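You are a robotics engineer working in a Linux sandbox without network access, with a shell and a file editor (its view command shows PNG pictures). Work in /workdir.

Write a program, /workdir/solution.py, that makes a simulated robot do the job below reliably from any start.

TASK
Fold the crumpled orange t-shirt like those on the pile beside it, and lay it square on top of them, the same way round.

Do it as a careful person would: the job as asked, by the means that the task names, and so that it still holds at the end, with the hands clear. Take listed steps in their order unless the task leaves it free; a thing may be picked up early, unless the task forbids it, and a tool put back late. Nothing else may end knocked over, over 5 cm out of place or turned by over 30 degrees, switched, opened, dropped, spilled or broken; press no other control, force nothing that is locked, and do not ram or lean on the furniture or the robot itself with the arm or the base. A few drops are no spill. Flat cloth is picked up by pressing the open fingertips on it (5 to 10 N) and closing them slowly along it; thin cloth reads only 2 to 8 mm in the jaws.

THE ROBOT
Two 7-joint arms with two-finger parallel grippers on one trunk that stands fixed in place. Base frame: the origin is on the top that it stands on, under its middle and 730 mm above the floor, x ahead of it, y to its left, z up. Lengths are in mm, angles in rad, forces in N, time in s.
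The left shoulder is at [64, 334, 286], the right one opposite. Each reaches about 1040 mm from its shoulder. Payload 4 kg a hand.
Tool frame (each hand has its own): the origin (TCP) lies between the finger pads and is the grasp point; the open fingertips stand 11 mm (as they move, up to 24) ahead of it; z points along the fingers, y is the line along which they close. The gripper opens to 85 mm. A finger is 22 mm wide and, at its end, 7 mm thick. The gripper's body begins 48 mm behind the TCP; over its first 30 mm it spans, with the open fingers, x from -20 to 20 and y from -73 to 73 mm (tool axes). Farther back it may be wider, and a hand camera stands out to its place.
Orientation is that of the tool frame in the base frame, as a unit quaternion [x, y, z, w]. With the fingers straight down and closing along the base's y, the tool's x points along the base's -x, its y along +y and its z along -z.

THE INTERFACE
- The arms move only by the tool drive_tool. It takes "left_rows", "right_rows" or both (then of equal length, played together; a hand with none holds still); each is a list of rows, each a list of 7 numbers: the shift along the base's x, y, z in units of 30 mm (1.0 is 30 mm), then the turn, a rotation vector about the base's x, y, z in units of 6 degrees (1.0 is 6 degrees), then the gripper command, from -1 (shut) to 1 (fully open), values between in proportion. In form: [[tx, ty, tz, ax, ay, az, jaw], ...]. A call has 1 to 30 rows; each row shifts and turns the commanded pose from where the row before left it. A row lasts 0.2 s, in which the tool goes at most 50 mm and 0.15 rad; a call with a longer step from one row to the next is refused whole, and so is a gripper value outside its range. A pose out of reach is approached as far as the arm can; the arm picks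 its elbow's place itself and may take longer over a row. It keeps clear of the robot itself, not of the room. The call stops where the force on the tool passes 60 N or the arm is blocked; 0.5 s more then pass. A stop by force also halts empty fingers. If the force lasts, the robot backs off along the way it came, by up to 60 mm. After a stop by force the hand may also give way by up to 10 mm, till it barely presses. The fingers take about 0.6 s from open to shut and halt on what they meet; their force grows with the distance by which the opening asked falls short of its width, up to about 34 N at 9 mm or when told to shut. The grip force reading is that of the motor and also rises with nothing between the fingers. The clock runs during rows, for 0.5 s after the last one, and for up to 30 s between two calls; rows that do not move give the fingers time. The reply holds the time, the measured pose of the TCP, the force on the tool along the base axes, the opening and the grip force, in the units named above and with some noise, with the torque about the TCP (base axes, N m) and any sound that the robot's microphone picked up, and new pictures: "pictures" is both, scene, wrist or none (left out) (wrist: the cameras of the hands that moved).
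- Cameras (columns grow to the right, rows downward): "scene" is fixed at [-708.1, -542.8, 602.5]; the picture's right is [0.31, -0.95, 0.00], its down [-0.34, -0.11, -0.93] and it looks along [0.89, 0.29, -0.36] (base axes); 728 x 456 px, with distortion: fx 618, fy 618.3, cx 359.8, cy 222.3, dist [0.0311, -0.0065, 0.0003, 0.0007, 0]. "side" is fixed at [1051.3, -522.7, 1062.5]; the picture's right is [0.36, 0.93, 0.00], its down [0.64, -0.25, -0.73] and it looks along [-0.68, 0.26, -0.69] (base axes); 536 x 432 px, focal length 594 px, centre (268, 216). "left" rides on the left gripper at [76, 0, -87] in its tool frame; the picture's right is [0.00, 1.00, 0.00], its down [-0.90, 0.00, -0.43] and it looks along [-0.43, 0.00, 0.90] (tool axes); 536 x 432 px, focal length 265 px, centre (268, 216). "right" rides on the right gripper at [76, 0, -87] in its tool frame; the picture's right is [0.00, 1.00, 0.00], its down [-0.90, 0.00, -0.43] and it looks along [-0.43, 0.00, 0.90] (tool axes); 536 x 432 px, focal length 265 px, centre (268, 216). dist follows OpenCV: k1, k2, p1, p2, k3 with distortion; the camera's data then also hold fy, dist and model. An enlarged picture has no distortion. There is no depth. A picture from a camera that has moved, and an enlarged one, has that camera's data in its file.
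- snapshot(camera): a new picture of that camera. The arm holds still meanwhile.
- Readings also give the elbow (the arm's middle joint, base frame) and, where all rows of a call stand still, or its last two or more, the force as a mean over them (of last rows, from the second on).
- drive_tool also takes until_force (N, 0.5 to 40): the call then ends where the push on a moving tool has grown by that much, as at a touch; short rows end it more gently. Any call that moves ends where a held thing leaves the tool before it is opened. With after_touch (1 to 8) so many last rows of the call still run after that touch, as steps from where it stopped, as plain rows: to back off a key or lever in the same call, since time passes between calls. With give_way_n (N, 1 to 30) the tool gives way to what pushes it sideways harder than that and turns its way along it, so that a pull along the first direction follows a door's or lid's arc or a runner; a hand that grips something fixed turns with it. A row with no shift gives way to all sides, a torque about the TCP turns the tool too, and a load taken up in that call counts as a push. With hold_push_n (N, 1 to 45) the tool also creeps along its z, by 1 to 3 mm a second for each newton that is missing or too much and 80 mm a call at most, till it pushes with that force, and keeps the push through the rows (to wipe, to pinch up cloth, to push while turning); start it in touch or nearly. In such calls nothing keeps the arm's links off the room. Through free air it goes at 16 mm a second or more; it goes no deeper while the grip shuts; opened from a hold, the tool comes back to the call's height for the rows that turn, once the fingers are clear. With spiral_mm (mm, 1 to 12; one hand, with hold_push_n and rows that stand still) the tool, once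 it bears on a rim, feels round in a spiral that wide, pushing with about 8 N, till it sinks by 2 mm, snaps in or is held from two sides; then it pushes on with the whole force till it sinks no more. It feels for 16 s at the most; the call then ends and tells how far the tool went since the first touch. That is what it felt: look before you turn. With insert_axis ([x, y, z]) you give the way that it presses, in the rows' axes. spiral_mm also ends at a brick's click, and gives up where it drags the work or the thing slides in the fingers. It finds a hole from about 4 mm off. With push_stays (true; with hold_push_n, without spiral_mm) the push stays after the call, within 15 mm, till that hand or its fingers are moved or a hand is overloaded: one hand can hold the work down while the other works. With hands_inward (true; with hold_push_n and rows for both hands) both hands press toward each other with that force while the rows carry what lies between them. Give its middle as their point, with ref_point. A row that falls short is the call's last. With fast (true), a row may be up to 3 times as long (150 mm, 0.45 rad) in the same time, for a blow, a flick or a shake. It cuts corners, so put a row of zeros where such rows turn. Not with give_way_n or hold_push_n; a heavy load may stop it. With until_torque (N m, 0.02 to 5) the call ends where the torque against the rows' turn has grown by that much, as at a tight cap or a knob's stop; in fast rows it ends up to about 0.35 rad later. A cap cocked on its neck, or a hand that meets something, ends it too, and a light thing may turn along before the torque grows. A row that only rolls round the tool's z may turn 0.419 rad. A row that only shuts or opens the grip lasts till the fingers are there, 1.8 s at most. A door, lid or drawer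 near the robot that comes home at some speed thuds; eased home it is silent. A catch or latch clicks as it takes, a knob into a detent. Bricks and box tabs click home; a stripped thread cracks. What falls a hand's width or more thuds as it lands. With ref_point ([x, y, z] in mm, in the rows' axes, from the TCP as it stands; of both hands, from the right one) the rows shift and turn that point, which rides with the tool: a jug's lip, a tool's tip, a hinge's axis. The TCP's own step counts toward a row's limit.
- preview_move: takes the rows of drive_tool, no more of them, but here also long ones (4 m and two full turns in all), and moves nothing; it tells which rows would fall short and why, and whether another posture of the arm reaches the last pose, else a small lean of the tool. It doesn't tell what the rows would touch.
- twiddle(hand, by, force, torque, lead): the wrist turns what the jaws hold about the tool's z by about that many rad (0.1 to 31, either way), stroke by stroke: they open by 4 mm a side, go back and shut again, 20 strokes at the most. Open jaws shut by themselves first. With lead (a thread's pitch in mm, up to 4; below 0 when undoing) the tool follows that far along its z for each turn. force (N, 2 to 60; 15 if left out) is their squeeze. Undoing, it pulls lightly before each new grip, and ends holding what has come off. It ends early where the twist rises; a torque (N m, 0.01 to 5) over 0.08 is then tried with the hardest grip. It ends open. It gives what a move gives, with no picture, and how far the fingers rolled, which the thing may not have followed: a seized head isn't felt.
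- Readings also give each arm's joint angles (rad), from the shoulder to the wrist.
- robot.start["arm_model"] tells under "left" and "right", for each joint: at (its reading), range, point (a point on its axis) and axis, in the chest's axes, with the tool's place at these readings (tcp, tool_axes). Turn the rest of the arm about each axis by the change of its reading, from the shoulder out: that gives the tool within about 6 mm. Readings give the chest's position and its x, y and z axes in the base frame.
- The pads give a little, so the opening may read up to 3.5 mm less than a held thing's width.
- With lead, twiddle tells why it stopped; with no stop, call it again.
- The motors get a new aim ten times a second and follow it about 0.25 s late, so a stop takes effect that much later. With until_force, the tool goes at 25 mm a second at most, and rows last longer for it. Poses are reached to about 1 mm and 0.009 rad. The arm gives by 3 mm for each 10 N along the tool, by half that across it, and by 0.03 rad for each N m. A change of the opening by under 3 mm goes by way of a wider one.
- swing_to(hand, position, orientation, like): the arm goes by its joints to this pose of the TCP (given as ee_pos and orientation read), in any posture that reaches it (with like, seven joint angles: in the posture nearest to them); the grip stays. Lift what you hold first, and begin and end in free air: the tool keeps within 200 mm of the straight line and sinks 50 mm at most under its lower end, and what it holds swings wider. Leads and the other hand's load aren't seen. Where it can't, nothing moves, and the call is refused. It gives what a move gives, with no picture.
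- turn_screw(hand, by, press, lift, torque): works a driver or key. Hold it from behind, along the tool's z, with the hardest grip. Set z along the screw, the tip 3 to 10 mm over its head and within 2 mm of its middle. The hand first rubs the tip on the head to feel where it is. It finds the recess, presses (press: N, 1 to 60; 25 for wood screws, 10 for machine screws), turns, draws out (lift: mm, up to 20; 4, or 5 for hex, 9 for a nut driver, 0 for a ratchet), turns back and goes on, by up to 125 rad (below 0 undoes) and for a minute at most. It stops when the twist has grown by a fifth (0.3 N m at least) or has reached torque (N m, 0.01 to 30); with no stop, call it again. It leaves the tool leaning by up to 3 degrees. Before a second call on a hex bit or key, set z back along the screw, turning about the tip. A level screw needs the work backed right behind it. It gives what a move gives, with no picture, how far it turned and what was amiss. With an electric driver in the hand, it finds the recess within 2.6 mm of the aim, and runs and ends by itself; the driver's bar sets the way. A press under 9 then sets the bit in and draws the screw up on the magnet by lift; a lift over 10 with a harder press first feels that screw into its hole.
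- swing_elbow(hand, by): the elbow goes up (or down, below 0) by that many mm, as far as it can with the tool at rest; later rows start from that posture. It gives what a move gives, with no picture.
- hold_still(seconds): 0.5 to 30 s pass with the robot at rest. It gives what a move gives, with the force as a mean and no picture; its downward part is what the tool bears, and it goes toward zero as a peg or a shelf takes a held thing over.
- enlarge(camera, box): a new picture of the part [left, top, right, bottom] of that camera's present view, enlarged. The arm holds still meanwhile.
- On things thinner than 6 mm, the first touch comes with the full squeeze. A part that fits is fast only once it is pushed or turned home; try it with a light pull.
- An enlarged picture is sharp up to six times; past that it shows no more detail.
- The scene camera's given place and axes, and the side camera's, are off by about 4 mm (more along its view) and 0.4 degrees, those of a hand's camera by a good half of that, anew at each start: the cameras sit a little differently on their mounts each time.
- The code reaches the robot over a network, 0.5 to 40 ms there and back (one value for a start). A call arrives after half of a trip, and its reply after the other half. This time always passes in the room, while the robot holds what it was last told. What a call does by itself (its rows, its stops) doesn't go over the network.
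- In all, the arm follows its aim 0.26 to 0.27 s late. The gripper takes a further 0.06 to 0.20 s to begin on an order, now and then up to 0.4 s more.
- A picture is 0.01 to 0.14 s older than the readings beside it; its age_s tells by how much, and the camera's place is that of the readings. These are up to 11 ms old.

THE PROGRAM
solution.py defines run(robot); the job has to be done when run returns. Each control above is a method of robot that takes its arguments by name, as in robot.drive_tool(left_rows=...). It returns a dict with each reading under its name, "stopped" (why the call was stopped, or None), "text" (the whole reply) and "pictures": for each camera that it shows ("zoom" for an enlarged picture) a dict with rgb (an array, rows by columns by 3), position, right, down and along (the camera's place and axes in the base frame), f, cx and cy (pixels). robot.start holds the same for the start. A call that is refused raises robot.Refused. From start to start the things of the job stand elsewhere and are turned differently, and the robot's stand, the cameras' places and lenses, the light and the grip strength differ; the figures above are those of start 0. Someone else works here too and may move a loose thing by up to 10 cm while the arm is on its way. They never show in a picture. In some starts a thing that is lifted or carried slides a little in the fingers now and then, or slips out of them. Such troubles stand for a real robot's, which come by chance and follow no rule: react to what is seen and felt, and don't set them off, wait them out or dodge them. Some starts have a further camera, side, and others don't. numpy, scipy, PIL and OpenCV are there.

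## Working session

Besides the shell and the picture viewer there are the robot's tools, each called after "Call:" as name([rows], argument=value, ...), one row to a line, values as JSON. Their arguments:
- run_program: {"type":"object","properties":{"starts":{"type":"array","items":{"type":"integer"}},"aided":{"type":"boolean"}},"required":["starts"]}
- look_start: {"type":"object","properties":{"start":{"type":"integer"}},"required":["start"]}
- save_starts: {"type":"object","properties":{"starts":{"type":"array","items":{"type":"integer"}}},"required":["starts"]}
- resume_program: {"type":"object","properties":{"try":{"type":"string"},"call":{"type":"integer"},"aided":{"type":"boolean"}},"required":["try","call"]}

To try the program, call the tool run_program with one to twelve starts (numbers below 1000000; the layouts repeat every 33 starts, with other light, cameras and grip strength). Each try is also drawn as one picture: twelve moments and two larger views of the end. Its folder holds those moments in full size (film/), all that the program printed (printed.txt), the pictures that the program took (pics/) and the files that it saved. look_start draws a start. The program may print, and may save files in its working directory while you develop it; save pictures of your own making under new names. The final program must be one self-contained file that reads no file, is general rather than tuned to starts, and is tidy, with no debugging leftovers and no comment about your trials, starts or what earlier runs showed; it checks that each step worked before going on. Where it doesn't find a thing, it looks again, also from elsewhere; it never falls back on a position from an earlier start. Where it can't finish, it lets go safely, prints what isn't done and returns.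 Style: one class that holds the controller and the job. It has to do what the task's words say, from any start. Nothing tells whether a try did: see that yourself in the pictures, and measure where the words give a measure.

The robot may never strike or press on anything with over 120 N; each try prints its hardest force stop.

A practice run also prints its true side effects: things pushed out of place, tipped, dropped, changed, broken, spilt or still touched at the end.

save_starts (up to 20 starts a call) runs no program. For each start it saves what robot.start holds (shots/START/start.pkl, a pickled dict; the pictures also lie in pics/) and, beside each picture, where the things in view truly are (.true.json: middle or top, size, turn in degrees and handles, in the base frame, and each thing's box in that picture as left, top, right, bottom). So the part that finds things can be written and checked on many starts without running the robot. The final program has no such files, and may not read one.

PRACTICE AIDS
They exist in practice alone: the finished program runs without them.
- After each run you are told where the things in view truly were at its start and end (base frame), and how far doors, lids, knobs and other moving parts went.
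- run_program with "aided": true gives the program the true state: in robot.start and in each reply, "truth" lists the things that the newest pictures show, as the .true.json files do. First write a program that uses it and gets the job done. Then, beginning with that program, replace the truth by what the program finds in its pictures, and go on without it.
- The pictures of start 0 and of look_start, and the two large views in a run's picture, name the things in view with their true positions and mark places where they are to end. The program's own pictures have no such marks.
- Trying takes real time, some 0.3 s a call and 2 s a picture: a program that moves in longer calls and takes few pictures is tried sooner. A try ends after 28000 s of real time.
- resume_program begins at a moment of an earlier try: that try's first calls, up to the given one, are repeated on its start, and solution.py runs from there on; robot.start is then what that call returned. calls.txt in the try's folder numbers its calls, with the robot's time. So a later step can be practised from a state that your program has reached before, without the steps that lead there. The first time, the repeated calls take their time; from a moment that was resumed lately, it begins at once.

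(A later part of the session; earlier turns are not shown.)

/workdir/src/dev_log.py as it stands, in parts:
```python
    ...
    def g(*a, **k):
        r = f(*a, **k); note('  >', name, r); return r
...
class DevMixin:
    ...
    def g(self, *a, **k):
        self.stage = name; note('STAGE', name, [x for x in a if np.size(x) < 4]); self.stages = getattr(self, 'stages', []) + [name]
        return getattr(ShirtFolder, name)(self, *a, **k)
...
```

Call:
run_program(starts=[2,4,11,19,6,9,1,13,5,10,8,12], aided=true)

```text
start 2: the program ran to its end; ended at 136 s after 50 calls; force stops 0; side effects: none; picture: runs/016_start2/film.png
truly, at the start (base frame, mm): orange junior crew t-shirt middle [247.0, -33.0, 26.0], its own corners (two of the hem, then the upper outer ends) [[217.0, 19.0, 6.0], [266.0, 0.0, 2.0], [215.0, -46.0, 1.0], [391.0, -14.0, 7.0]], the middle of its top edge [289.0, -68.0, 2.0], 20% lying open; folded orange t-shirt middle [303.0, 248.0, 52.0], turned 90.0 degrees; folded orange t-shirt middle [303.0, 246.0, 31.0], turned 91.0 degrees; folded orange t-shirt middle [300.0, 254.0, 10.0], turned 89.0 degrees
truly, at the end (base frame, mm): orange junior crew t-shirt middle [334.0, 246.0, 76.0], its own corners (two of the hem, then the upper outer ends) [[203.0, 192.0, 67.0], [210.0, 276.0, 64.0], [347.0, 236.0, 64.0], [374.0, 227.0, 67.0]], the middle of its top edge [227.0, 245.0, 71.0], 30% lying open; folded orange t-shirt middle [303.0, 247.0, 52.0], turned 90.0 degrees; folded orange t-shirt middle [303.0, 246.0, 31.0], turned 91.0 degrees; folded orange t-shirt middle [300.0, 254.0, 10.0], turned 89.0 degrees
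['pick_up', 'spread', 'halve', 'lay_on_pile']

start 4: the program ran to its end; ended at 196 s after 67 calls; force stops 0; side effects: none; picture: runs/016_start4/film.png
truly, at the start (base frame, mm): orange junior crew t-shirt middle [345.0, -110.0, 26.0], its own corners (two of the hem, then the upper outer ends) [[324.0, -54.0, 6.0], [370.0, -82.0, 2.0], [311.0, -118.0, 1.0], [491.0, -114.0, 7.0]], the middle of its top edge [382.0, -151.0, 2.0], 20% lying open; folded orange t-shirt middle [403.0, 247.0, 52.0], turned 90.0 degrees; folded orange t-shirt middle [403.0, 246.0, 31.0], turned 91.0 degrees; folded orange t-shirt middle [400.0, 254.0, 10.0], turned 89.0 degrees
truly, at the end (base frame, mm): orange junior crew t-shirt middle [483.0, -66.0, 17.0], its own corners (two of the hem, then the upper outer ends) [[544.0, 135.0, 2.0], [537.0, -68.0, 2.0], [424.0, -139.0, 26.0], [488.0, 115.0, 9.0]], the middle of its top edge [337.0, -75.0, 2.0], 37% lying open
Not done: the shirt does not lie folded and square on the pile.
['pick_up', 'spread', 'halve', 'pick_up', 'spread', 'pick_up', 'spread']

start 11: the program ran to its end; ended at 123 s after 47 calls; force stops 0; side effects: none; picture: runs/016_start11/film.png
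truly, at the start (base frame, mm): orange junior crew t-shirt middle [444.0, -104.0, 26.0], its own corners (two of the hem, then the upper outer ends) [[445.0, -45.0, 6.0], [477.0, -87.0, 2.0], [409.0, -100.0, 1.0], [578.0, -161.0, 7.0]], the middle of its top edge [463.0, -156.0, 2.0], 20% lying open; folded orange t-shirt middle [503.0, 247.0, 52.0], turned 90.0 degrees; folded orange t-shirt middle [503.0, 246.0, 31.0], turned 91.0 degrees; folded orange t-shirt middle [500.0, 254.0, 10.0], turned 89.0 degrees
truly, at the end (base frame, mm): orange junior crew t-shirt middle [521.0, 256.0, 75.0], its own corners (two of the hem, then the upper outer ends) [[392.0, 211.0, 64.0], [416.0, 258.0, 63.0], [510.0, 240.0, 63.0], [490.0, 280.0, 78.0]], the middle of its top edge [413.0, 245.0, 77.0], 29% lying open; folded orange t-shirt middle [503.0, 247.0, 52.0], turned 90.0 degrees; folded orange t-shirt middle [503.0, 246.0, 31.0], turned 91.0 degrees; folded orange t-shirt middle [500.0, 254.0, 10.0], turned 89.0 degrees
['pick_up', 'spread', 'halve', 'lay_on_pile']

start 19: the program ran to its end; ended at 127 s after 47 calls; force stops 0; side effects: none; picture: runs/016_start19/film.png
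truly, at the start (base frame, mm): orange junior crew t-shirt middle [460.0, -464.0, 26.0], its own corners (two of the hem, then the upper outer ends) [[469.0, -405.0, 6.0], [496.0, -451.0, 2.0], [427.0, -455.0, 1.0], [586.0, -538.0, 7.0]], the middle of its top edge [472.0, -518.0, 2.0], 20% lying open; folded orange t-shirt middle [743.0, -251.0, 52.0], turned 45.0 degrees
truly, at the end (base frame, mm): orange junior crew t-shirt middle [758.0, -262.0, 75.0], its own corners (two of the hem, then the upper outer ends) [[651.0, -213.0, 66.0], [707.0, -158.0, 64.0], [738.0, -221.0, 63.0], [756.0, -304.0, 75.0]], the middle of its top edge [668.0, -206.0, 70.0], 30% lying open; folded orange t-shirt middle [743.0, -251.0, 52.0], turned 45.0 degrees; folded orange t-shirt middle [742.0, -252.0, 31.0], turned 46.0 degrees; folded orange t-shirt middle [745.0, -244.0, 10.0], turned 44.0 degrees
['pick_up', 'spread', 'halve', 'lay_on_pile']

start 6: the program ran to its end; ended at 137 s after 47 calls; force stops 0; side effects: none; picture: runs/016_start6/film.png
truly, at the start (base frame, mm): orange junior crew t-shirt middle [232.0, -45.0, 26.0], its own corners (two of the hem, then the upper outer ends) [[220.0, 13.0, 6.0], [261.0, -21.0, 2.0], [198.0, -49.0, 1.0], [376.0, -71.0, 7.0]], the middle of its top edge [262.0, -92.0, 2.0], 20% lying open; folded orange t-shirt middle [303.0, 248.0, 52.0], turned 90.0 degrees; folded orange t-shirt middle [303.0, 246.0, 31.0], turned 91.0 degrees; folded orange t-shirt middle [300.0, 254.0, 10.0], turned 89.0 degrees
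truly, at the end (base frame, mm): orange junior crew t-shirt middle [321.0, 250.0, 75.0], its own corners (two of the hem, then the upper outer ends) [[206.0, 207.0, 64.0], [230.0, 252.0, 64.0], [314.0, 229.0, 63.0], [311.0, 290.0, 75.0]], the middle of its top edge [205.0, 242.0, 67.0], 29% lying open; folded orange t-shirt middle [303.0, 248.0, 52.0], turned 90.0 degrees; folded orange t-shirt middle [303.0, 246.0, 31.0], turned 91.0 degrees; folded orange t-shirt middle [300.0, 254.0, 10.0], turned 89.0 degrees
['pick_up', 'spread', 'halve', 'lay_on_pile']

start 9: the program ran to its end; ended at 130 s after 45 calls; force stops 0; side effects: none; picture: runs/016_start9/film.png
truly, at the start (base frame, mm): orange junior crew t-shirt middle [369.0, -88.0, 26.0], its own corners (two of the hem, then the upper outer ends) [[328.0, -45.0, 6.0], [381.0, -53.0, 2.0], [341.0, -109.0, 1.0], [505.0, -36.0, 7.0]], the middle of its top edge [419.0, -112.0, 2.0], 20% lying open; folded orange t-shirt middle [403.0, 247.0, 52.0], turned 90.0 degrees; folded orange t-shirt middle [403.0, 246.0, 31.0], turned 91.0 degrees; folded orange t-shirt middle [400.0, 254.0, 10.0], turned 89.0 degrees
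truly, at the end (base frame, mm): orange junior crew t-shirt middle [411.0, 248.0, 76.0], its own corners (two of the hem, then the upper outer ends) [[301.0, 200.0, 67.0], [319.0, 268.0, 64.0], [388.0, 224.0, 63.0], [433.0, 200.0, 77.0]], the middle of its top edge [295.0, 251.0, 64.0], 26% lying open; folded orange t-shirt middle [403.0, 247.0, 52.0], turned 90.0 degrees; folded orange t-shirt middle [403.0, 246.0, 31.0], turned 91.0 degrees; folded orange t-shirt middle [400.0, 254.0, 10.0], turned 89.0 degrees
['pick_up', 'spread', 'halve', 'lay_on_pile']

start 1: the program ran to its end; ended at 139 s after 46 calls; force stops 0; side effects: none; picture: runs/016_start1/film.png
truly, at the start (base frame, mm): orange junior crew t-shirt middle [492.0, 436.0, 26.0], its own corners (two of the hem, then the upper outer ends) [[436.0, 457.0, 6.0], [486.0, 473.0, 2.0], [476.0, 405.0, 1.0], [590.0, 545.0, 7.0]], the middle of its top edge [547.0, 437.0, 2.0], 20% lying open; folded orange t-shirt middle [322.0, 672.0, 52.0], turned 135.0 degrees; folded orange t-shirt middle [323.0, 672.0, 31.0], turned 136.0 degrees; folded orange t-shirt middle [315.0, 674.0, 10.0], turned 134.0 degrees
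truly, at the end (base frame, mm): orange junior crew t-shirt middle [326.0, 670.0, 76.0], its own corners (two of the hem, then the upper outer ends) [[303.0, 552.0, 71.0], [197.0, 651.0, 64.0], [278.0, 641.0, 63.0], [295.0, 635.0, 75.0]], the middle of its top edge [262.0, 571.0, 64.0], 30% lying open; folded orange t-shirt middle [322.0, 672.0, 52.0], turned 135.0 degrees; folded orange t-shirt middle [323.0, 672.0, 31.0], turned 136.0 degrees; folded orange t-shirt middle [315.0, 674.0, 10.0], turned 134.0 degrees
['pick_up', 'spread', 'halve', 'lay_on_pile']

start 13: the program ran to its end; ended at 123 s after 43 calls; force stops 0; side effects: none; picture: runs/016_start13/film.png
truly, at the start (base frame, mm): orange junior crew t-shirt middle [588.0, -502.0, 26.0], its own corners (two of the hem, then the upper outer ends) [[613.0, -448.0, 6.0], [625.0, -500.0, 2.0], [558.0, -484.0, 1.0], [687.0, -609.0, 7.0]], the middle of its top edge [584.0, -557.0, 2.0], 20% lying open
truly, at the end (base frame, mm): orange junior crew t-shirt middle [831.0, -255.0, 71.0], its own corners (two of the hem, then the upper outer ends) [[745.0, -213.0, 70.0], [795.0, -175.0, 64.0], [815.0, -231.0, 64.0], [819.0, -204.0, 71.0]], the middle of its top edge [726.0, -184.0, 64.0], 31% lying open; folded orange t-shirt middle [814.0, -251.0, 52.0], turned 45.0 degrees; folded orange t-shirt middle [813.0, -252.0, 31.0], turned 46.0 degrees; folded orange t-shirt middle [816.0, -244.0, 10.0], turned 44.0 degrees
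['pick_up', 'spread', 'halve', 'lay_on_pile']

start 5: the program ran to its end; ended at 183 s after 68 calls; force stops 0; side effects: none; picture: runs/016_start5/film.png
truly, at the start (base frame, mm): orange junior crew t-shirt middle [359.0, -127.0, 26.0], its own corners (two of the hem, then the upper outer ends) [[360.0, -68.0, 6.0], [392.0, -110.0, 2.0], [324.0, -123.0, 1.0], [493.0, -184.0, 7.0]], the middle of its top edge [378.0, -179.0, 2.0], 20% lying open; folded orange t-shirt middle [403.0, 247.0, 52.0], turned 90.0 degrees; folded orange t-shirt middle [403.0, 246.0, 31.0], turned 91.0 degrees; folded orange t-shirt middle [400.0, 254.0, 10.0], turned 89.0 degrees
truly, at the end (base frame, mm): orange junior crew t-shirt middle [217.0, -55.0, 9.0], its own corners (two of the hem, then the upper outer ends) [[401.0, -71.0, 2.0], [326.0, -316.0, 2.0], [399.0, -2.0, 2.0], [116.0, 83.0, 6.0]], the middle of its top edge [143.0, 116.0, 2.0], 54% lying open
Not done: the shirt does not lie folded and square on the pile.
['pick_up', 'spread', 'halve', 'pick_up', 'spread', 'pick_up', 'spread']

start 10: the program ran to its end; ended at 176 s after 65 calls; force stops 0; side effects: none; picture: runs/016_start10/film.png
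truly, at the start (base frame, mm): orange junior crew t-shirt middle [412.0, -115.0, 26.0], its own corners (two of the hem, then the upper outer ends) [[396.0, -58.0, 6.0], [439.0, -89.0, 2.0], [378.0, -121.0, 1.0], [558.0, -131.0, 7.0]], the middle of its top edge [446.0, -159.0, 2.0], 20% lying open; folded orange t-shirt middle [403.0, 247.0, 52.0], turned 90.0 degrees; folded orange t-shirt middle [403.0, 246.0, 31.0], turned 91.0 degrees; folded orange t-shirt middle [400.0, 254.0, 10.0], turned 89.0 degrees
truly, at the end (base frame, mm): orange junior crew t-shirt middle [208.0, -69.0, 13.0], its own corners (two of the hem, then the upper outer ends) [[382.0, 2.0, 4.0], [116.0, 100.0, 2.0], [153.0, 79.0, 2.0], [251.0, -274.0, 34.0]], the middle of its top edge [237.0, -37.0, 2.0], 39% lying open
Going on from a new look: stopped in row 13 (right hand): the arm was blocked (arm near the robot's body); the commanded pose is now the measured one
Not done: the shirt does not lie folded and square on the pile.
['pick_up', 'spread', 'halve', 'pick_up', 'spread', 'pick_up', 'pick_up']

start 8: the program ran to its end; ended at 180 s after 66 calls; force stops 0; side effects: none; picture: runs/016_start8/film.png
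truly, at the start (base frame, mm): orange junior crew t-shirt middle [365.0, -78.0, 26.0], its own corners (two of the hem, then the upper outer ends) [[367.0, -19.0, 6.0], [398.0, -62.0, 2.0], [330.0, -73.0, 1.0], [498.0, -137.0, 7.0]], the middle of its top edge [383.0, -130.0, 2.0], 20% lying open; folded orange t-shirt middle [403.0, 247.0, 52.0], turned 90.0 degrees; folded orange t-shirt middle [403.0, 246.0, 31.0], turned 91.0 degrees; folded orange t-shirt middle [400.0, 254.0, 10.0], turned 89.0 degrees
truly, at the end (base frame, mm): orange junior crew t-shirt middle [273.0, -83.0, 12.0], its own corners (two of the hem, then the upper outer ends) [[374.0, -310.0, 4.0], [372.0, 2.0, 10.0], [70.0, 97.0, 1.0], [346.0, -282.0, 16.0]], the middle of its top edge [313.0, -4.0, 3.0], 37% lying open
Not done: the shirt does not lie folded and square on the pile.
['pick_up', 'spread', 'halve', 'pick_up', 'spread', 'pick_up', 'spread']

start 12: the program ran to its end; ended at 176 s after 60 calls; force stops 0; side effects: none; picture: runs/016_start12/film.png
truly, at the start (base frame, mm): orange junior crew t-shirt middle [330.0, -20.0, 26.0], its own corners (two of the hem, then the upper outer ends) [[305.0, 34.0, 6.0], [353.0, 10.0, 2.0], [297.0, -31.0, 1.0], [476.0, -14.0, 7.0]], the middle of its top edge [370.0, -59.0, 2.0], 20% lying open; folded orange t-shirt middle [403.0, 247.0, 52.0], turned 90.0 degrees; folded orange t-shirt middle [403.0, 246.0, 31.0], turned 91.0 degrees; folded orange t-shirt middle [400.0, 254.0, 10.0], turned 89.0 degrees
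truly, at the end (base frame, mm): orange junior crew t-shirt middle [221.0, -65.0, 25.0], its own corners (two of the hem, then the upper outer ends) [[103.0, 45.0, 39.0], [136.0, 81.0, 11.0], [162.0, 68.0, 38.0], [319.0, -231.0, 1.0]], the middle of its top edge [310.0, -144.0, 8.0], 26% lying open
Going on from a new look: an arm fell short of its aim
Not done: the shirt does not lie folded and square on the pile.
['pick_up', 'spread', 'pick_up', 'spread', 'pick_up', 'pick_up', 'spread']
```

```bash
cd /workdir; cp -r src old/src016; cat dev/sc.py; grep -H "END print\|TROUBLE" runs/016_*/log.txt | cut -c1-220; python3 dev/sc.py 'runs/016_*' 'after spread,after halve,after lay_on_pile' 6 1.8 290
```

```text
# sc.py RUNGLOB tags cols scale [reach]: top views centred on the shirt's true middle
import sys; sys.path.insert(0,'dev')
from st import *
tiles=[]; sc=float(sys.argv[4]); R=float(sys.argv[5]) if len(sys.argv)>5 else 260
for run in [r for g in sys.argv[1].split(',') for r in natural(g)]:
    S=stages(run)
    for tag in sys.argv[2].split(','):
        if tag not in S: continue
        f,tr=S[tag]; cx,cy=tr['centre'][:2]; x0,y0=cx+R,cy+R
        a=top(f,x0=x0,x1=cx-R,y0=y0,y1=cy-R,sc=sc,z=75 if tag.startswith('after lay') else 6)
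        for n,p in zip('abcdn',tr['own_corners']+[tr['neck']]):
            q=(int((y0-p[1])/sc),int((x0-p[0])/sc)); cv2.circle(a,q,2,(0,255,255),-1); cv2.putText(a,n,(q[0]+3,q[1]-3),0,.45,(0,255,255),1)
        cv2.putText(a,run[9:]+' '+tag,(4,16),0,.5,(0,255,0),1); tiles.append(a)
sheet(tiles,int(sys.argv[3]))
runs/016_start1/log.txt:  END print [-8. 17.] 0.06 out 20.0 abcdn [[-69.0, 98.0], [76.0, 103.0], [12.0, 53.0], [-4.0, 45.0], [-27.0, 114.0]]
runs/016_start10/log.txt:TROUBLE stopped in row 13 (right hand): the arm was blocked (arm near the robot's body); the commanded pose is now the measured one
runs/016_start11/log.txt:  END print [  6. -17.] -0.0 out 24.0 abcdn [[-36.0, 110.0], [11.0, 86.0], [-7.0, -8.0], [33.0, 12.0], [-2.0, 89.0]]
runs/016_start12/log.txt:TROUBLE an arm fell short of its aim
runs/016_start13/log.txt:  END print [ 1. 14.] 0.05 out 22.0 abcdn [[-19.0, 74.0], [43.0, 66.0], [18.0, 12.0], [39.0, 28.0], [-12.0, 108.0]]
runs/016_start19/log.txt:  END print [ 7. -4.] 0.13 out 29.0 abcdn [[-33.0, 91.0], [45.0, 90.0], [22.0, 23.0], [-25.0, -48.0], [-17.0, 84.0]]
runs/016_start2/log.txt:  END print [ 18. -27.] 0.0 out 22.0 abcdn [[-51.0, 100.0], [33.0, 93.0], [-8.0, -44.0], [-18.0, -71.0], [1.0, 76.0]]
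runs/016_start6/log.txt:  END print [10. -2.] -0.03 out 21.0 abcdn [[-39.0, 98.0], [6.0, 74.0], [-16.0, -10.0], [45.0, -7.0], [-4.0, 99.0]]
runs/016_start9/log.txt:  END print [ 9. 16.] -0.01 out 8.0 abcdn [[-49.0, 103.0], [19.0, 85.0], [-25.0, 16.0], [-48.0, -29.0], [2.0, 109.0]]
```

View /workdir/dev/o.png

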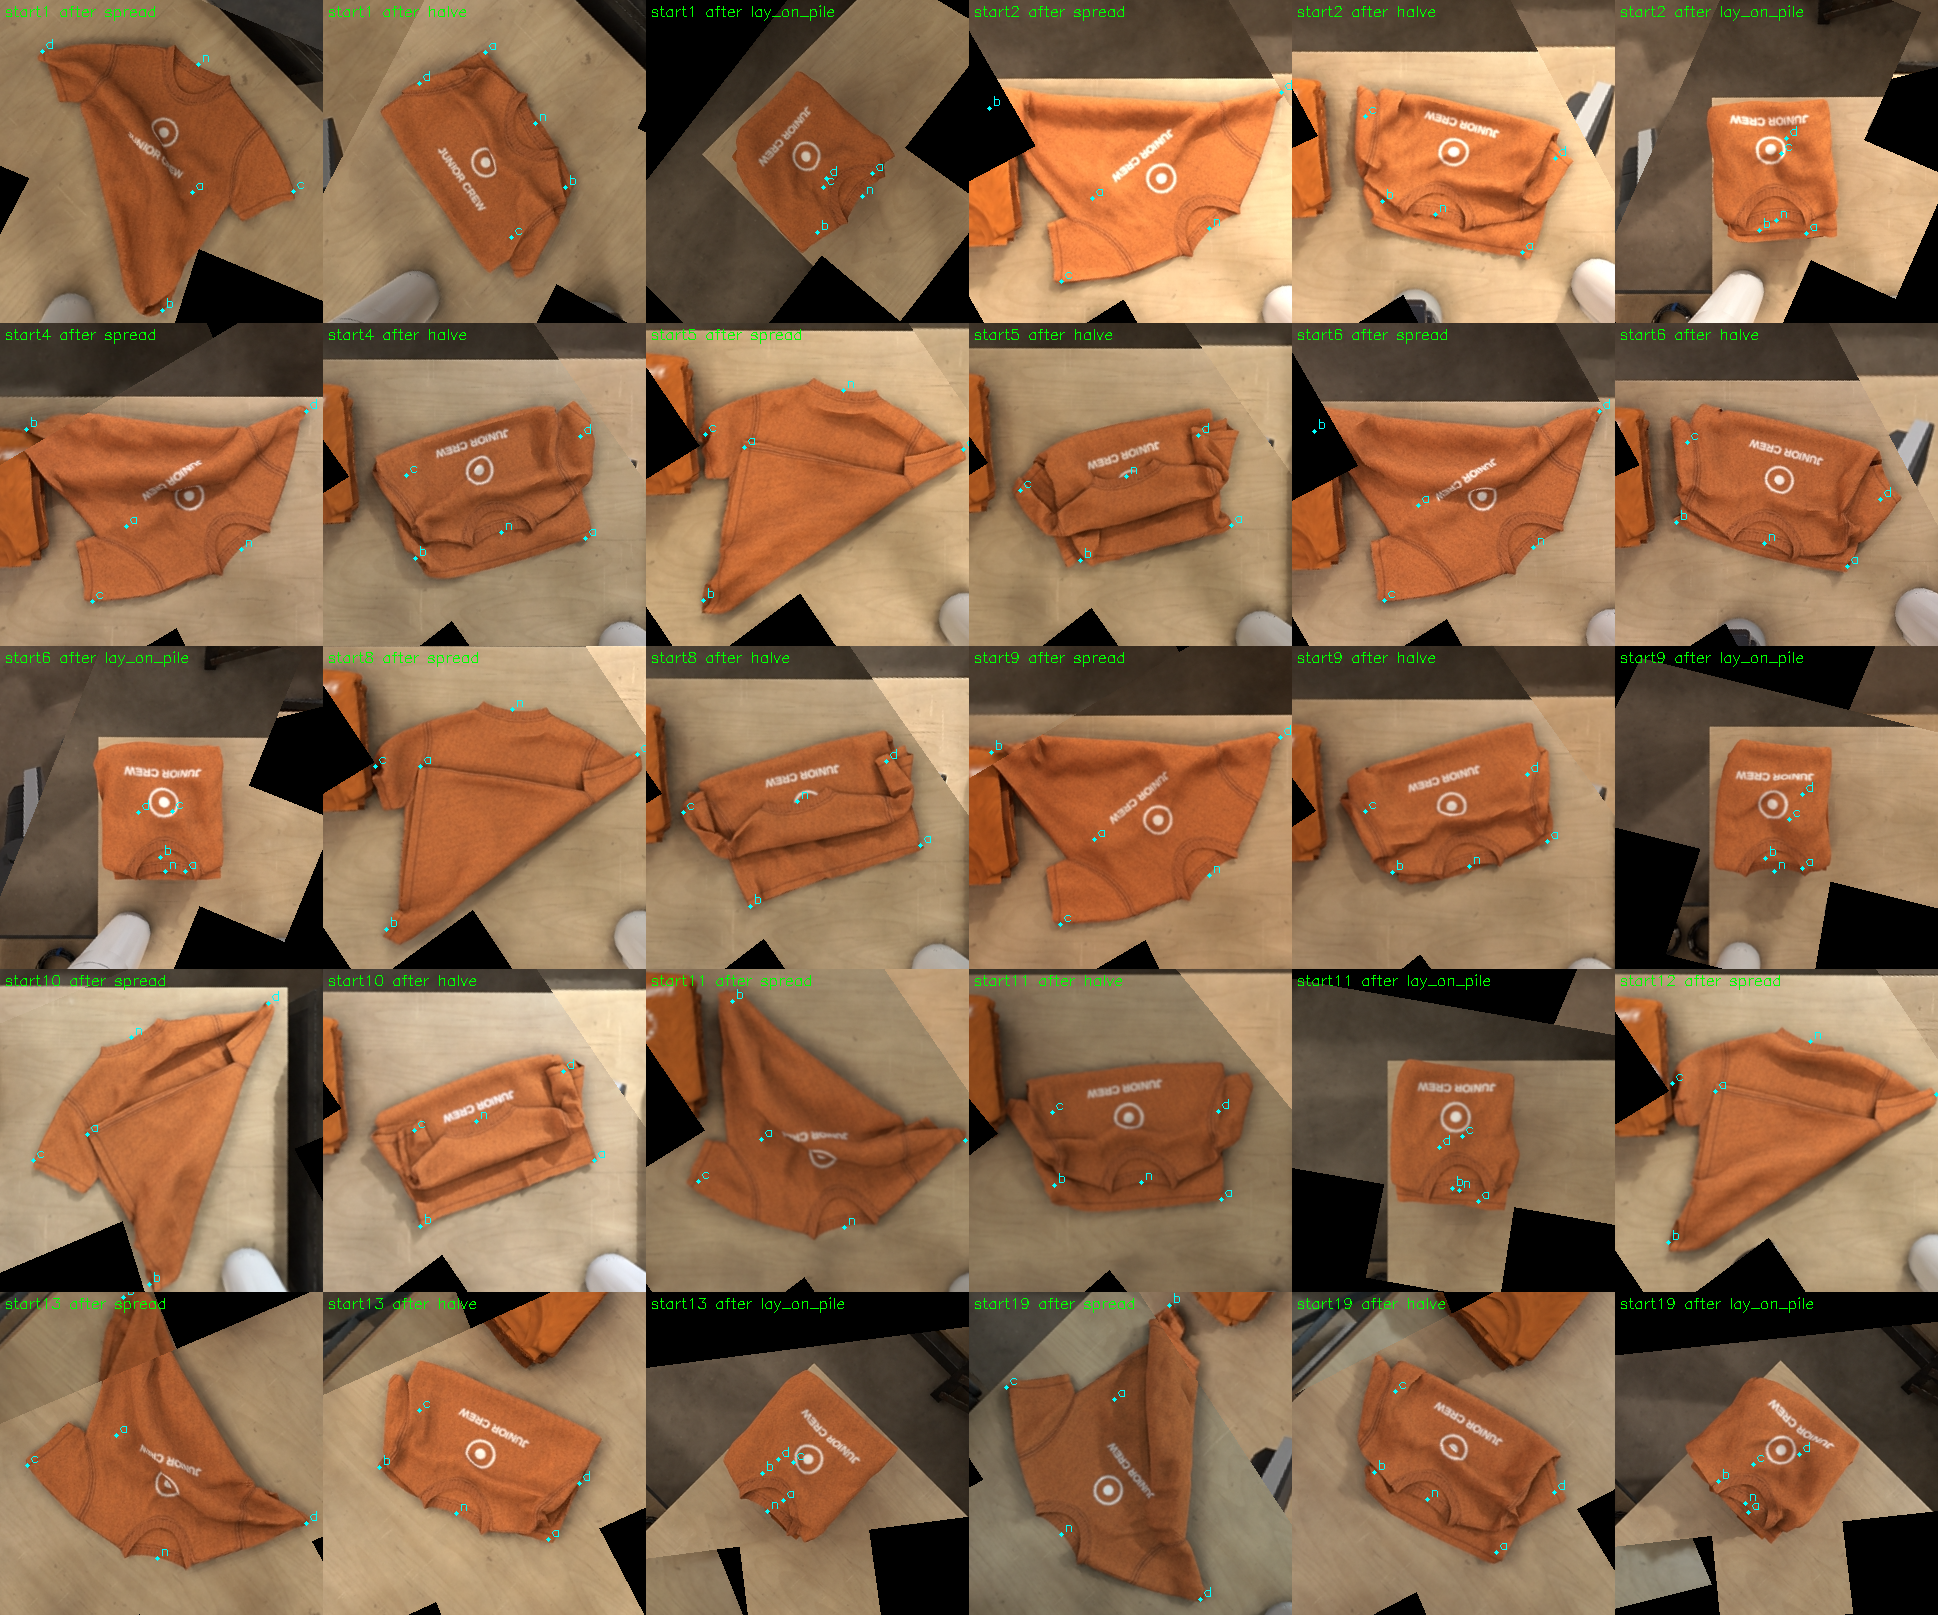

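```bash
cd /workdir; cat dev/st.py; grep -h "extents\|fit_outline\|STAGE\|SHOT after" runs/016_start4/log.txt runs/016_start12/log.txt | cut -c1-260; for s in 2 11 19 6 9 1 13; do echo $s; grep -h "extents" runs/016_start$s/log.txt | tail -2| cut -c1-260; done
```

```text
# st.py RUNGLOB tags cols scale [x0 x1 y0 y1]: top views of the wrist pictures taken before each SHOT tag
import sys,glob,re; sys.path.insert(0,'dev')
import numpy as np,cv2
from sh import top,sheet
def stages(run):
    groups={}
    for f in sorted(glob.glob(run+'/pics/*.png')):
        if '/000_' not in f and ('left' in f or 'right' in f): groups.setdefault(f.split('/')[-1][:3],[]).append(f)
    wr=list(groups.values()); k=-1; res={}; new=False; truth=None
    for l in open(run+'/log.txt'):
        if 'TRUTH {' in l: truth=eval(l[l.index('{'):])
        if l.startswith('#') and ("'camera': 'left'" in l or "'camera': 'right'" in l or 'pictures' in l): k+=1; new=True
        if l.startswith('SHOT') and new and k<len(wr):
            tag=l[5:].rsplit(' ',1)[0]
            while tag in res: tag+="'"
            res[tag]=(wr[k],truth); new=False
    return res
def natural(g): return sorted(glob.glob(g),key=lambda r:(r[:8],int(re.findall(r'\d+',r)[1])))
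if __name__=='__main__':
    tiles=[]
    runs=[r for g in sys.argv[1].split(',') for r in natural(g)]
    x0,x1,y0,y1=map(float,sys.argv[5:9]) if len(sys.argv)>5 else (620,40,200,-440)
    sc=float(sys.argv[4])
    for run in runs:
        S=stages(run)
        for tag in sys.argv[2].split(','):
            if tag not in S: continue
            f,tr=S[tag]
            a=top(f,x0=x0,x1=x1,y0=y0,y1=y1,sc=sc,z=70 if tag.startswith(('end','laid','after lay')) else 6)
            if tr:
                for n,p in zip('abcdn',tr['own_corners']+[tr['neck']]):
                    q=(int((y0-p[1])/sc),int((x0-p[0])/sc)); cv2.circle(a,q,2,(0,255,255),-1); cv2.putText(a,n,(q[0]+3,q[1]-3),0,.45,(0,255,255),1)
            cv2.putText(a,run[9:]+' '+tag,(4,16),0,.55,(0,255,0),1); tiles.append(a)
    sheet(tiles,int(sys.argv[3]))
SHOT after start 9
  > fit_outline (array([ 338.36, -115.77,    1.19]), np.float64(0.4220914191682823))
STAGE pick_up [0.0]
STAGE spread ['right']
SHOT after spread 24
  extents [[-95.0, 55.0], [-137.0, 95.0], [-210.0, 104.0], [-264.0, 89.0], [-216.0, 77.0]] widths [[-147.0, 172.0], [-264.0, 226.0], [-194.0, 250.0], [-132.0, 171.0]] abcdn [[115.0, -51.0], [171.0, -297.0], [240.0, 29.0], [-268.0, -46.0], [-34.0, 96.0]]
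  > fit_outline (array([ 386.81, -122.  ,   -2.38]), np.float64(0.8746910870540887))
STAGE halve [array([ 386.81, -122.  ,   -2.38]), np.True_, 0.0]
SHOT after halve 35
  extents [[-103.0, 146.0], [-109.0, 147.0], [-112.0, 146.0], [-114.0, 142.0], [-110.0, 125.0]] widths [[-199.0, 178.0], [-212.0, 182.0], [-197.0, 173.0], [-161.0, 172.0]] abcdn [[-144.0, 146.0], [159.0, 90.0], [128.0, -58.0], [-191.0, -32.0], [-3.0, 91.0]]
  > fit_outline (array([ 353.18, -120.3 ,   -2.37]), np.float64(0.5067940487227213))
STAGE pick_up [0.0]
STAGE spread ['right']
SHOT after spread 51
  extents [[-79.0, 70.0], [-101.0, 94.0], [-134.0, 135.0], [-137.0, 91.0], [-102.0, 75.0]] widths [[-109.0, 145.0], [-236.0, 164.0], [-217.0, 182.0], [-160.0, 167.0]] abcdn [[1.0, 121.0], [150.0, -8.0], [161.0, 44.0], [-220.0, -32.0], [-15.0, 102.0]]
  > fit_outline (array([463.47, -64.08,  -2.7 ]), np.float64(0.6173234437582912))
STAGE pick_up [0.0]
STAGE spread ['right']
SHOT after start 9
  > fit_outline (array([324.64, -28.49,   1.24]), np.float64(0.42014189390465617))
STAGE pick_up [0.0]
STAGE spread ['right']
SHOT after spread 22
  > fit_outline (array([360.41, -85.98,  -0.21]), np.float64(0.6465991532168118))
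STAGE pick_up [0.0]
STAGE spread ['right']
SHOT after spread 35
  > fit_outline (array([157.97, -29.59,   1.38]), np.float64(0.4486958276388985))
STAGE pick_up [0.0]
SHOT after pick_up 45
  > fit_outline (array([163.61, -33.31,   1.4 ]), np.float64(0.4415702518022945))
STAGE pick_up [0.0]
STAGE spread ['right']
2
  extents [[-116.0, 124.0], [-118.0, 132.0], [-114.0, 138.0], [-110.0, 139.0], [-104.0, 84.0]] widths [[-170.0, 198.0], [-201.0, 190.0], [-183.0, 177.0], [-185.0, 148.0]] abcdn [[-165.0, 116.0], [103.0, 92.0], [172.0, -48.0], [-179.0, -63.0], [4.0, 90.0]]
  extents [[0.0, 0.0], [-115.0, 135.0], [-112.0, 141.0], [-108.0, 102.0], [0.0, 0.0]] widths [[-112.0, 108.0], [-116.0, 106.0], [-123.0, 99.0], [-125.0, 97.0]] abcdn [[-69.0, 128.0], [15.0, 120.0], [-27.0, -16.0], [-36.0, -43.0], [-16.0, 103.0]]
11
  extents [[-102.0, 143.0], [-109.0, 143.0], [-116.0, 139.0], [-120.0, 130.0], [-122.0, 110.0]] widths [[-180.0, 177.0], [-228.0, 197.0], [-201.0, 181.0], [-155.0, 169.0]] abcdn [[-142.0, 145.0], [150.0, 74.0], [133.0, -55.0], [-162.0, -11.0], [-5.0, 94.0]]
  extents [[0.0, 0.0], [-105.0, 141.0], [-116.0, 131.0], [-128.0, 127.0], [0.0, 0.0]] widths [[-102.0, 105.0], [-100.0, 112.0], [-111.0, 114.0], [-109.0, 114.0]] abcdn [[-42.0, 127.0], [5.0, 103.0], [-13.0, 9.0], [27.0, 29.0], [-8.0, 106.0]]
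19
  extents [[-121.0, 119.0], [-128.0, 124.0], [-128.0, 130.0], [-123.0, 119.0], [-117.0, 60.0]] widths [[-172.0, 205.0], [-217.0, 190.0], [-183.0, 169.0], [-176.0, 140.0]] abcdn [[-163.0, 95.0], [100.0, 83.0], [141.0, -62.0], [-197.0, -52.0], [-7.0, 77.0]]
  extents [[0.0, 0.0], [-121.0, 118.0], [-125.0, 114.0], [-112.0, 100.0], [0.0, 0.0]] widths [[-116.0, 116.0], [-117.0, 117.0], [-122.0, 126.0], [-116.0, 137.0]] abcdn [[-28.0, 100.0], [50.0, 88.0], [19.0, 26.0], [-36.0, -39.0], [-12.0, 90.0]]
6
  extents [[-127.0, 106.0], [-131.0, 111.0], [-132.0, 114.0], [-129.0, 109.0], [-126.0, 96.0]] widths [[-177.0, 208.0], [-222.0, 201.0], [-194.0, 178.0], [-168.0, 159.0]] abcdn [[-161.0, 93.0], [157.0, 93.0], [174.0, -52.0], [-187.0, -37.0], [-5.0, 89.0]]
  extents [[0.0, 0.0], [-130.0, 111.0], [-131.0, 114.0], [-125.0, 102.0], [0.0, 0.0]] widths [[-112.0, 121.0], [-111.0, 112.0], [-116.0, 102.0], [-118.0, 100.0]] abcdn [[-52.0, 98.0], [-6.0, 76.0], [-26.0, -9.0], [35.0, -4.0], [-17.0, 100.0]]
9
  extents [[-137.0, 81.0], [-140.0, 89.0], [-138.0, 95.0], [-138.0, 90.0], [-133.0, 56.0]] widths [[-178.0, 188.0], [-187.0, 180.0], [-170.0, 166.0], [-163.0, 130.0]] abcdn [[-151.0, 80.0], [133.0, 60.0], [150.0, -59.0], [-148.0, -45.0], [-4.0, 87.0]]
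  extents [[0.0, 0.0], [-134.0, 91.0], [-140.0, 90.0], [-111.0, 94.0], [0.0, 0.0]] widths [[-107.0, 88.0], [-103.0, 99.0], [-104.0, 103.0], [-110.0, 105.0]] abcdn [[-59.0, 87.0], [9.0, 70.0], [-34.0, 0.0], [-57.0, -45.0], [-8.0, 94.0]]
1
  extents [[-131.0, 88.0], [-138.0, 92.0], [-139.0, 95.0], [-140.0, 88.0], [-137.0, 49.0]] widths [[-187.0, 202.0], [-189.0, 193.0], [-175.0, 166.0], [-170.0, 134.0]] abcdn [[-162.0, 85.0], [119.0, 66.0], [138.0, -66.0], [-183.0, -44.0], [-5.0, 87.0]]
  extents [[0.0, 0.0], [-141.0, 88.0], [-146.0, 97.0], [-128.0, 94.0], [0.0, 0.0]] widths [[-113.0, 105.0], [-110.0, 121.0], [-110.0, 130.0], [-114.0, 135.0]] abcdn [[-56.0, 85.0], [89.0, 81.0], [22.0, 35.0], [6.0, 28.0], [-12.0, 98.0]]
13
  extents [[-152.0, 66.0], [-151.0, 88.0], [-146.0, 90.0], [-140.0, 93.0], [-133.0, 78.0]] widths [[-182.0, 174.0], [-186.0, 195.0], [-189.0, 170.0], [-165.0, 155.0]] abcdn [[-181.0, 57.0], [149.0, 78.0], [132.0, -46.0], [-184.0, -58.0], [-11.0, 89.0]]
  extents [[0.0, 0.0], [-145.0, 90.0], [-143.0, 94.0], [-145.0, 92.0], [0.0, 0.0]] widths [[-107.0, 124.0], [-104.0, 122.0], [-106.0, 119.0], [-104.0, 117.0]] abcdn [[-17.0, 61.0], [45.0, 49.0], [17.0, -3.0], [39.0, 12.0], [-8.0, 94.0]]
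```

```bash
cd /workdir; python3 dev/sc.py 'runs/016_start4,runs/016_start5,runs/016_start8,runs/016_start10,runs/016_start12' "hover pick_up',trail',after spread',hover pick_up'',trail'',after spread''" 6 2.2 340
```

```text
(no output)
```

View /workdir/dev/o.png

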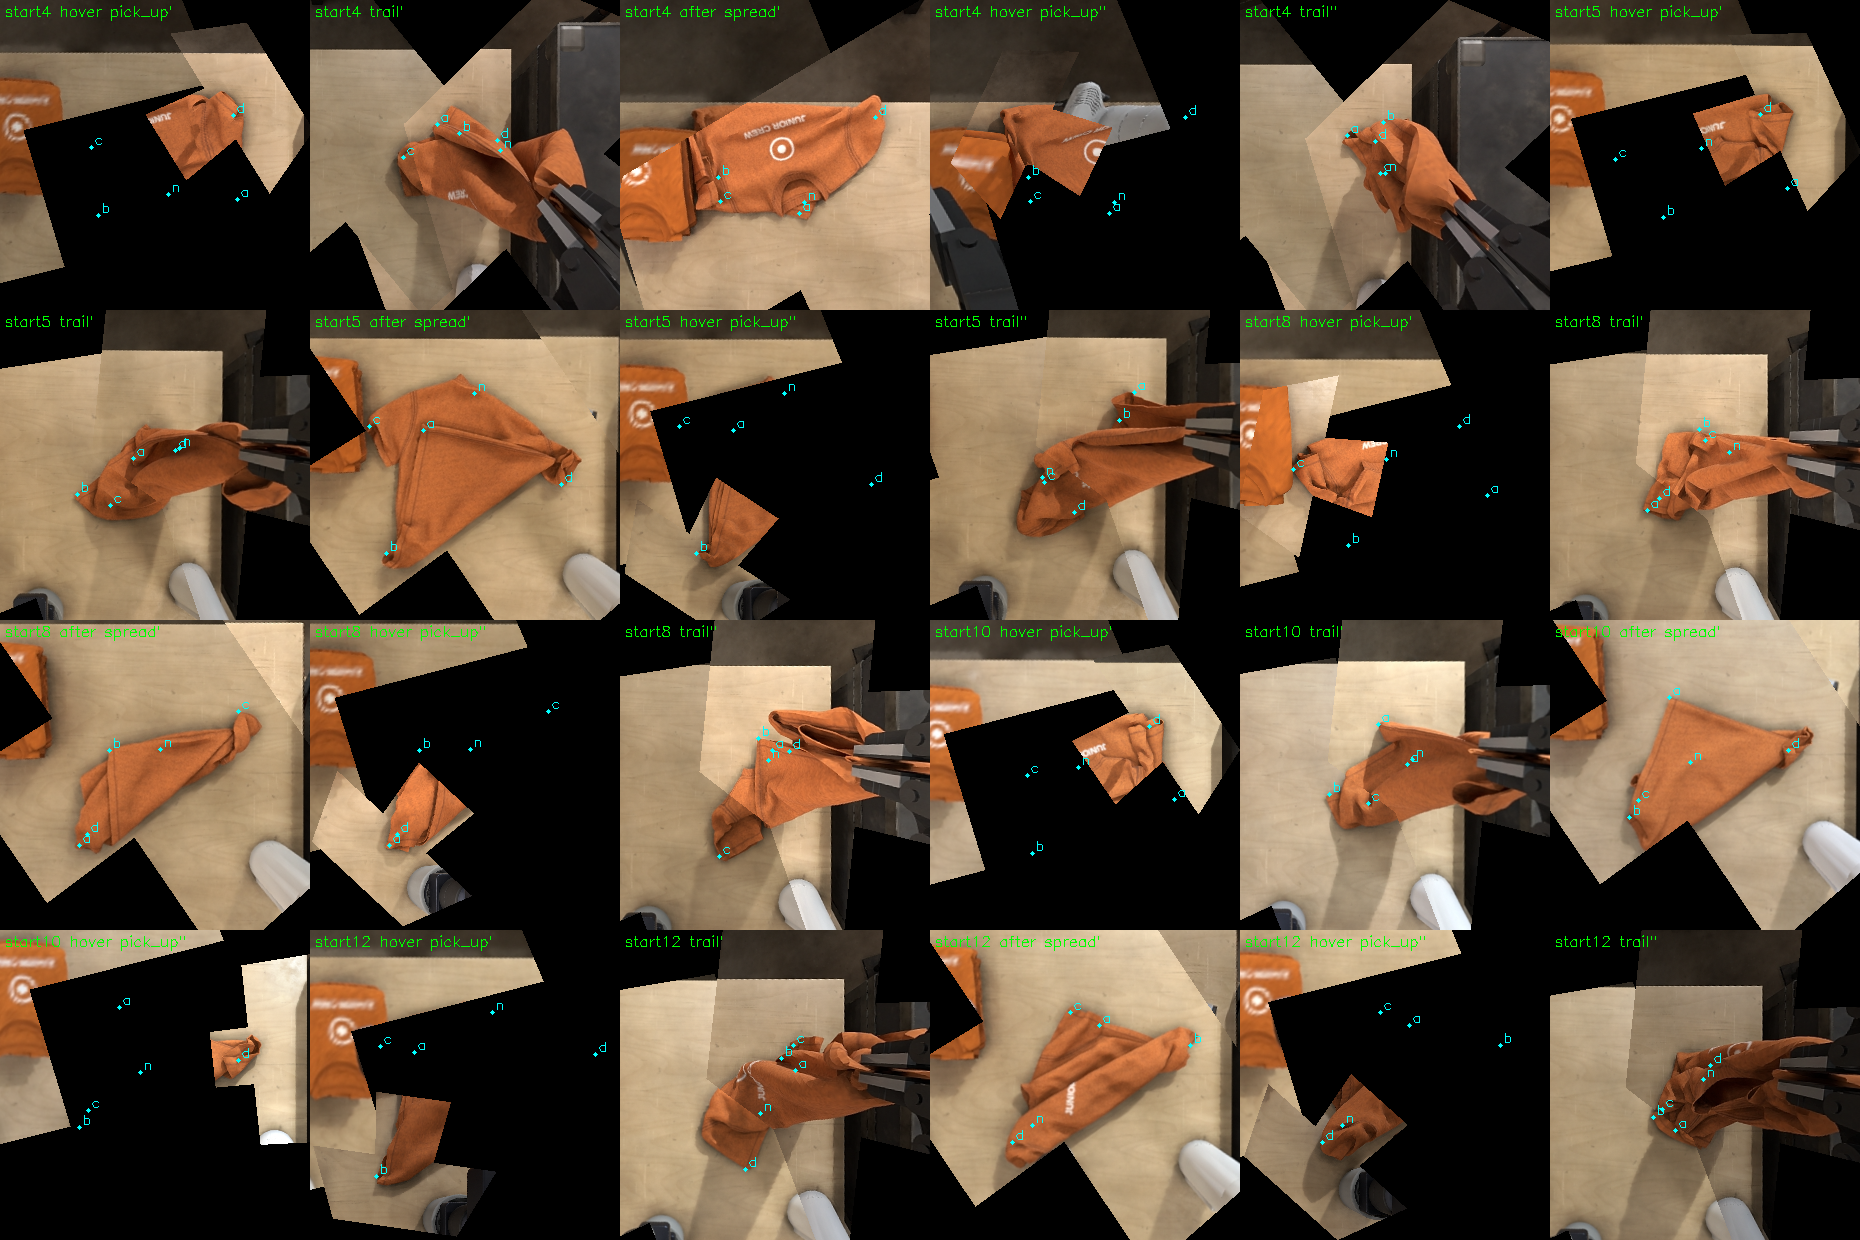

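```bash
cd /workdir; ls runs | wc -l; grep -il "slip\|left the\|leaves" runs/*/log.txt runs/*/printed.txt | head -30; grep -ih "slip\|slid\|left the\|leaves" runs/*/log.txt | cut -c1-200 | sort | uniq -c | sort -rn | head -20; python3 - <<'EOF'
import re,glob
for f in sorted(glob.glob('/workdir/runs/01[56]_*/log.txt')):
    L=open(f).read().split('\n'); out=[]; stage=''
    for i,l in enumerate(L):
        if l.startswith('STAGE'): stage=l.split()[1]; out.append('|'+stage[:4])
        if l.startswith('#') and ('n=4 ' in l or 'pictures' in l):
            w=[re.search(r' w([\d.]+) g([\d.]+)',x) for x in L[i+1:i+3]]
            s='/'.join(m.group(1) if m and float(m.group(1))<15 else '-' for m in w)
            if s!='-/-': out.append(s)
    print(f.split('/')[-2],' '.join(out))
EOF
```

```text
117
runs/007_start20/log.txt
runs/007_start28/log.txt
runs/007_start4/log.txt
runs/010_start10/log.txt
runs/010_start20/log.txt
runs/012_start45/log.txt
runs/013_start5/log.txt
runs/007_start20/printed.txt
runs/007_start28/printed.txt
runs/007_start4/printed.txt
runs/010_start10/printed.txt
runs/010_start20/printed.txt
runs/012_start45/printed.txt
runs/013_start5/printed.txt
      2 <run_path>.Mishap: stopped in row 10 (left hand): the held thing left the tool; the commanded pose is now the measured one
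      2      ! stopped in row 4 (left hand): the held thing left the tool; the commanded pose is now the measured one
      2      ! stopped in row 10 (left hand): the held thing left the tool; the commanded pose is now the measured one
      1 TROUBLE stopped in row 4 (right hand): the held thing left the tool; the commanded pose is now the measured one
      1 TROUBLE stopped in row 4 (left hand): the held thing left the tool; the commanded pose is now the measured one
      1 MISHAP stopped in row 9 (left hand): the held thing left the tool; the commanded pose is now the measured one
      1 MISHAP stopped in row 8 (right hand): the held thing left the tool; the commanded pose is now the measured one
      1 <run_path>.Mishap: stopped in row 9 (left hand): the held thing left the tool; the commanded pose is now the measured one
      1 <run_path>.Mishap: stopped in row 8 (right hand): the held thing left the tool; the commanded pose is now the measured one
      1 <run_path>.Mishap: stopped in row 4 (left hand): the held thing left the tool; the commanded pose is now the measured one
      1      ! stopped in row 9 (left hand): the held thing left the tool; the commanded pose is now the measured one
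      1      ! stopped in row 8 (right hand): the held thing left the tool; the commanded pose is now the measured one
      1      ! stopped in row 4 (right hand): the held thing left the tool; the commanded pose is now the measured one
015_start0 |pick -/3.2 |spre -/3.2 -/3.2 2.0/3.2 2.0/3.2 |spre |spre -/3.2 -/3.2 3.1/3.2 3.1/3.2 |spre -/3.2 -/3.2 5.8/3.2 5.8/3.2 |spre -/3.2 -/3.2 3.2/3.2 3.2/3.2 |spre -/3.2 -/3.2 3.3/3.2 3.3/3.2
015_start1 |pick 4.7/- |spre 4.7/- 4.7/- 4.7/1.8 4.7/1.8 |halv 4.3/4.4 4.2/2.2 |lay_ 5.0/3.8 4.5/3.3
015_start11 |pick -/3.6 |spre -/3.2 -/3.2 2.0/3.2 2.0/3.2 |halv 4.0/5.1 4.0/3.2 |lay_ 6.4/6.7 6.4/6.1 |spre |spre |spre
015_start17 |pick 3.2/- |spre 3.2/- 3.2/- 3.2/2.3 3.2/2.3 |halv 3.0/3.4 3.0/3.4 |lay_ 7.3/4.6 7.3/4.6
015_start19 |pick -/4.3 |spre -/4.3 |spre -/4.3 |spre -/4.3 -/4.3 3.0/4.3 3.0/4.3 |halv 2.9/4.8 2.9/4.8 |lay_
015_start2 |pick -/4.6 |spre -/4.6 -/4.6 2.0/4.6 2.0/4.6 |halv 4.8/3.3 4.8/3.3 |lay_ 6.6/3.0 6.3/3.0
015_start23 |pick 4.1/- |spre 4.1/- 4.1/- 4.1/2.3 4.1/2.3 |halv 5.2/3.4 5.2/3.0 |lay_ 6.6/4.1 6.3/4.1
015_start24 |pick -/3.3 |spre -/3.3 -/3.3 2.8/3.3 2.4/3.3 |spre |spre -/3.3 -/3.3 4.8/3.3 4.3/3.3 |spre |spre |spre
015_start27 |pick -/4.1 |spre -/4.1 -/4.1 2.5/4.1 2.5/4.1 |spre |spre -/3.7 -/3.7 -/3.7 2.0/3.7 2.0/3.2 |spre |spre -/3.2 -/3.2 3.4/3.2 3.4/3.4 |spre
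015_start3 |pick -/3.9 |spre -/3.9 -/3.9 1.9/3.9 1.9/3.9 |halv 4.1/4.4 4.1/3.9 |lay_ 7.6/5.7 7.6/5.2
015_start4 |pick -/4.3 |spre -/4.3 -/4.3 2.2/4.3 2.1/4.3 |halv 3.0/5.1 3.0/4.9 |lay_ 7.4/5.4 7.4/4.0
015_start6 |pick -/3.5 |spre -/3.5 -/3.5 2.2/3.5 2.1/3.5 |halv 4.5/3.9 4.5/3.9 |lay_ 5.9/4.1 4.6/3.5
016_start1 |pick 4.5/- |spre 4.5/- 4.5/- 4.5/2.0 4.5/2.0 |halv 4.4/3.3 4.4/1.9 |lay_ 4.7/6.2 4.0/5.9
016_start10 |pick 4.1/- |spre 4.1/- 4.1/- 4.1/2.0 4.1/2.0 |halv 4.4/4.5 4.4/4.5 |pick -/4.5 |spre -/4.0 -/4.0 4.7/4.0 4.7/4.0 |pick |pick -/5.2
016_start11 |pick -/3.4 |spre -/3.4 -/3.4 1.8/3.4 1.8/3.4 |halv 2.9/4.3 2.9/4.3 |lay_ 6.0/7.2 6.0/6.4
016_start12 |pick -/3.8 |spre -/3.8 -/3.8 2.0/3.8 2.0/3.8 |pick -/3.8 |spre -/3.8 -/3.8 4.8/3.8 4.8/3.8 |pick |pick -/6.3 |spre -/6.3 -/6.3 6.7/6.3 6.7/4.6
016_start13 |pick -/4.0 |spre -/4.0 -/4.0 2.2/4.0 2.2/4.0 |halv 3.8/3.3 3.8/3.3 |lay_ 6.0/7.1 3.9/6.8
016_start19 |pick -/3.0 |spre -/3.0 -/3.0 4.2/3.0 4.2/3.0 |halv 4.3/3.8 4.3/3.8 |lay_ 4.7/6.4 4.2/6.1
016_start2 |pick -/4.7 |spre -/4.6 -/4.6 3.8/4.6 3.0/4.3 |halv 5.6/3.5 5.2/3.2 |lay_ 6.1/6.5 4.8/5.9
016_start4 |pick -/3.0 |spre -/3.0 -/3.0 2.0/3.0 2.0/3.0 |halv 4.5/4.7 4.5/4.4 |pick -/5.6 |spre -/5.6 -/5.6 2.5/5.6 2.5/5.3 |pick -/2.4 |spre -/1.8 -/1.8 6.3/1.8 6.0/1.8
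016_start5 |pick -/3.2 |spre -/3.2 -/3.2 1.6/3.2 1.6/3.2 |halv 3.0/4.7 3.0/3.4 |pick -/5.1 |spre -/4.7 -/4.7 3.5/4.7 2.3/3.5 |pick -/3.3 |spre -/3.3 -/3.3 5.9/3.3 5.9/2.8
016_start6 |pick -/3.0 |spre -/3.0 -/3.0 2.7/3.0 2.2/3.0 |halv 4.4/4.4 3.8/4.4 |lay_ 6.1/4.5 6.1/4.5
016_start8 |pick -/4.4 |spre -/4.4 -/4.4 2.2/4.4 2.2/4.4 |halv 5.4/3.7 5.1/3.7 |pick -/7.3 |spre -/7.3 -/7.3 5.9/7.3 5.9/6.2 |pick -/5.3 |spre -/5.3 -/5.3 4.4/5.3 4.4/5.3
016_start9 |pick -/4.7 |spre -/4.7 -/4.7 2.5/4.7 2.5/4.7 |halv 4.4/3.4 4.4/3.4 |lay_ 7.0/5.9 7.0/5.0
```

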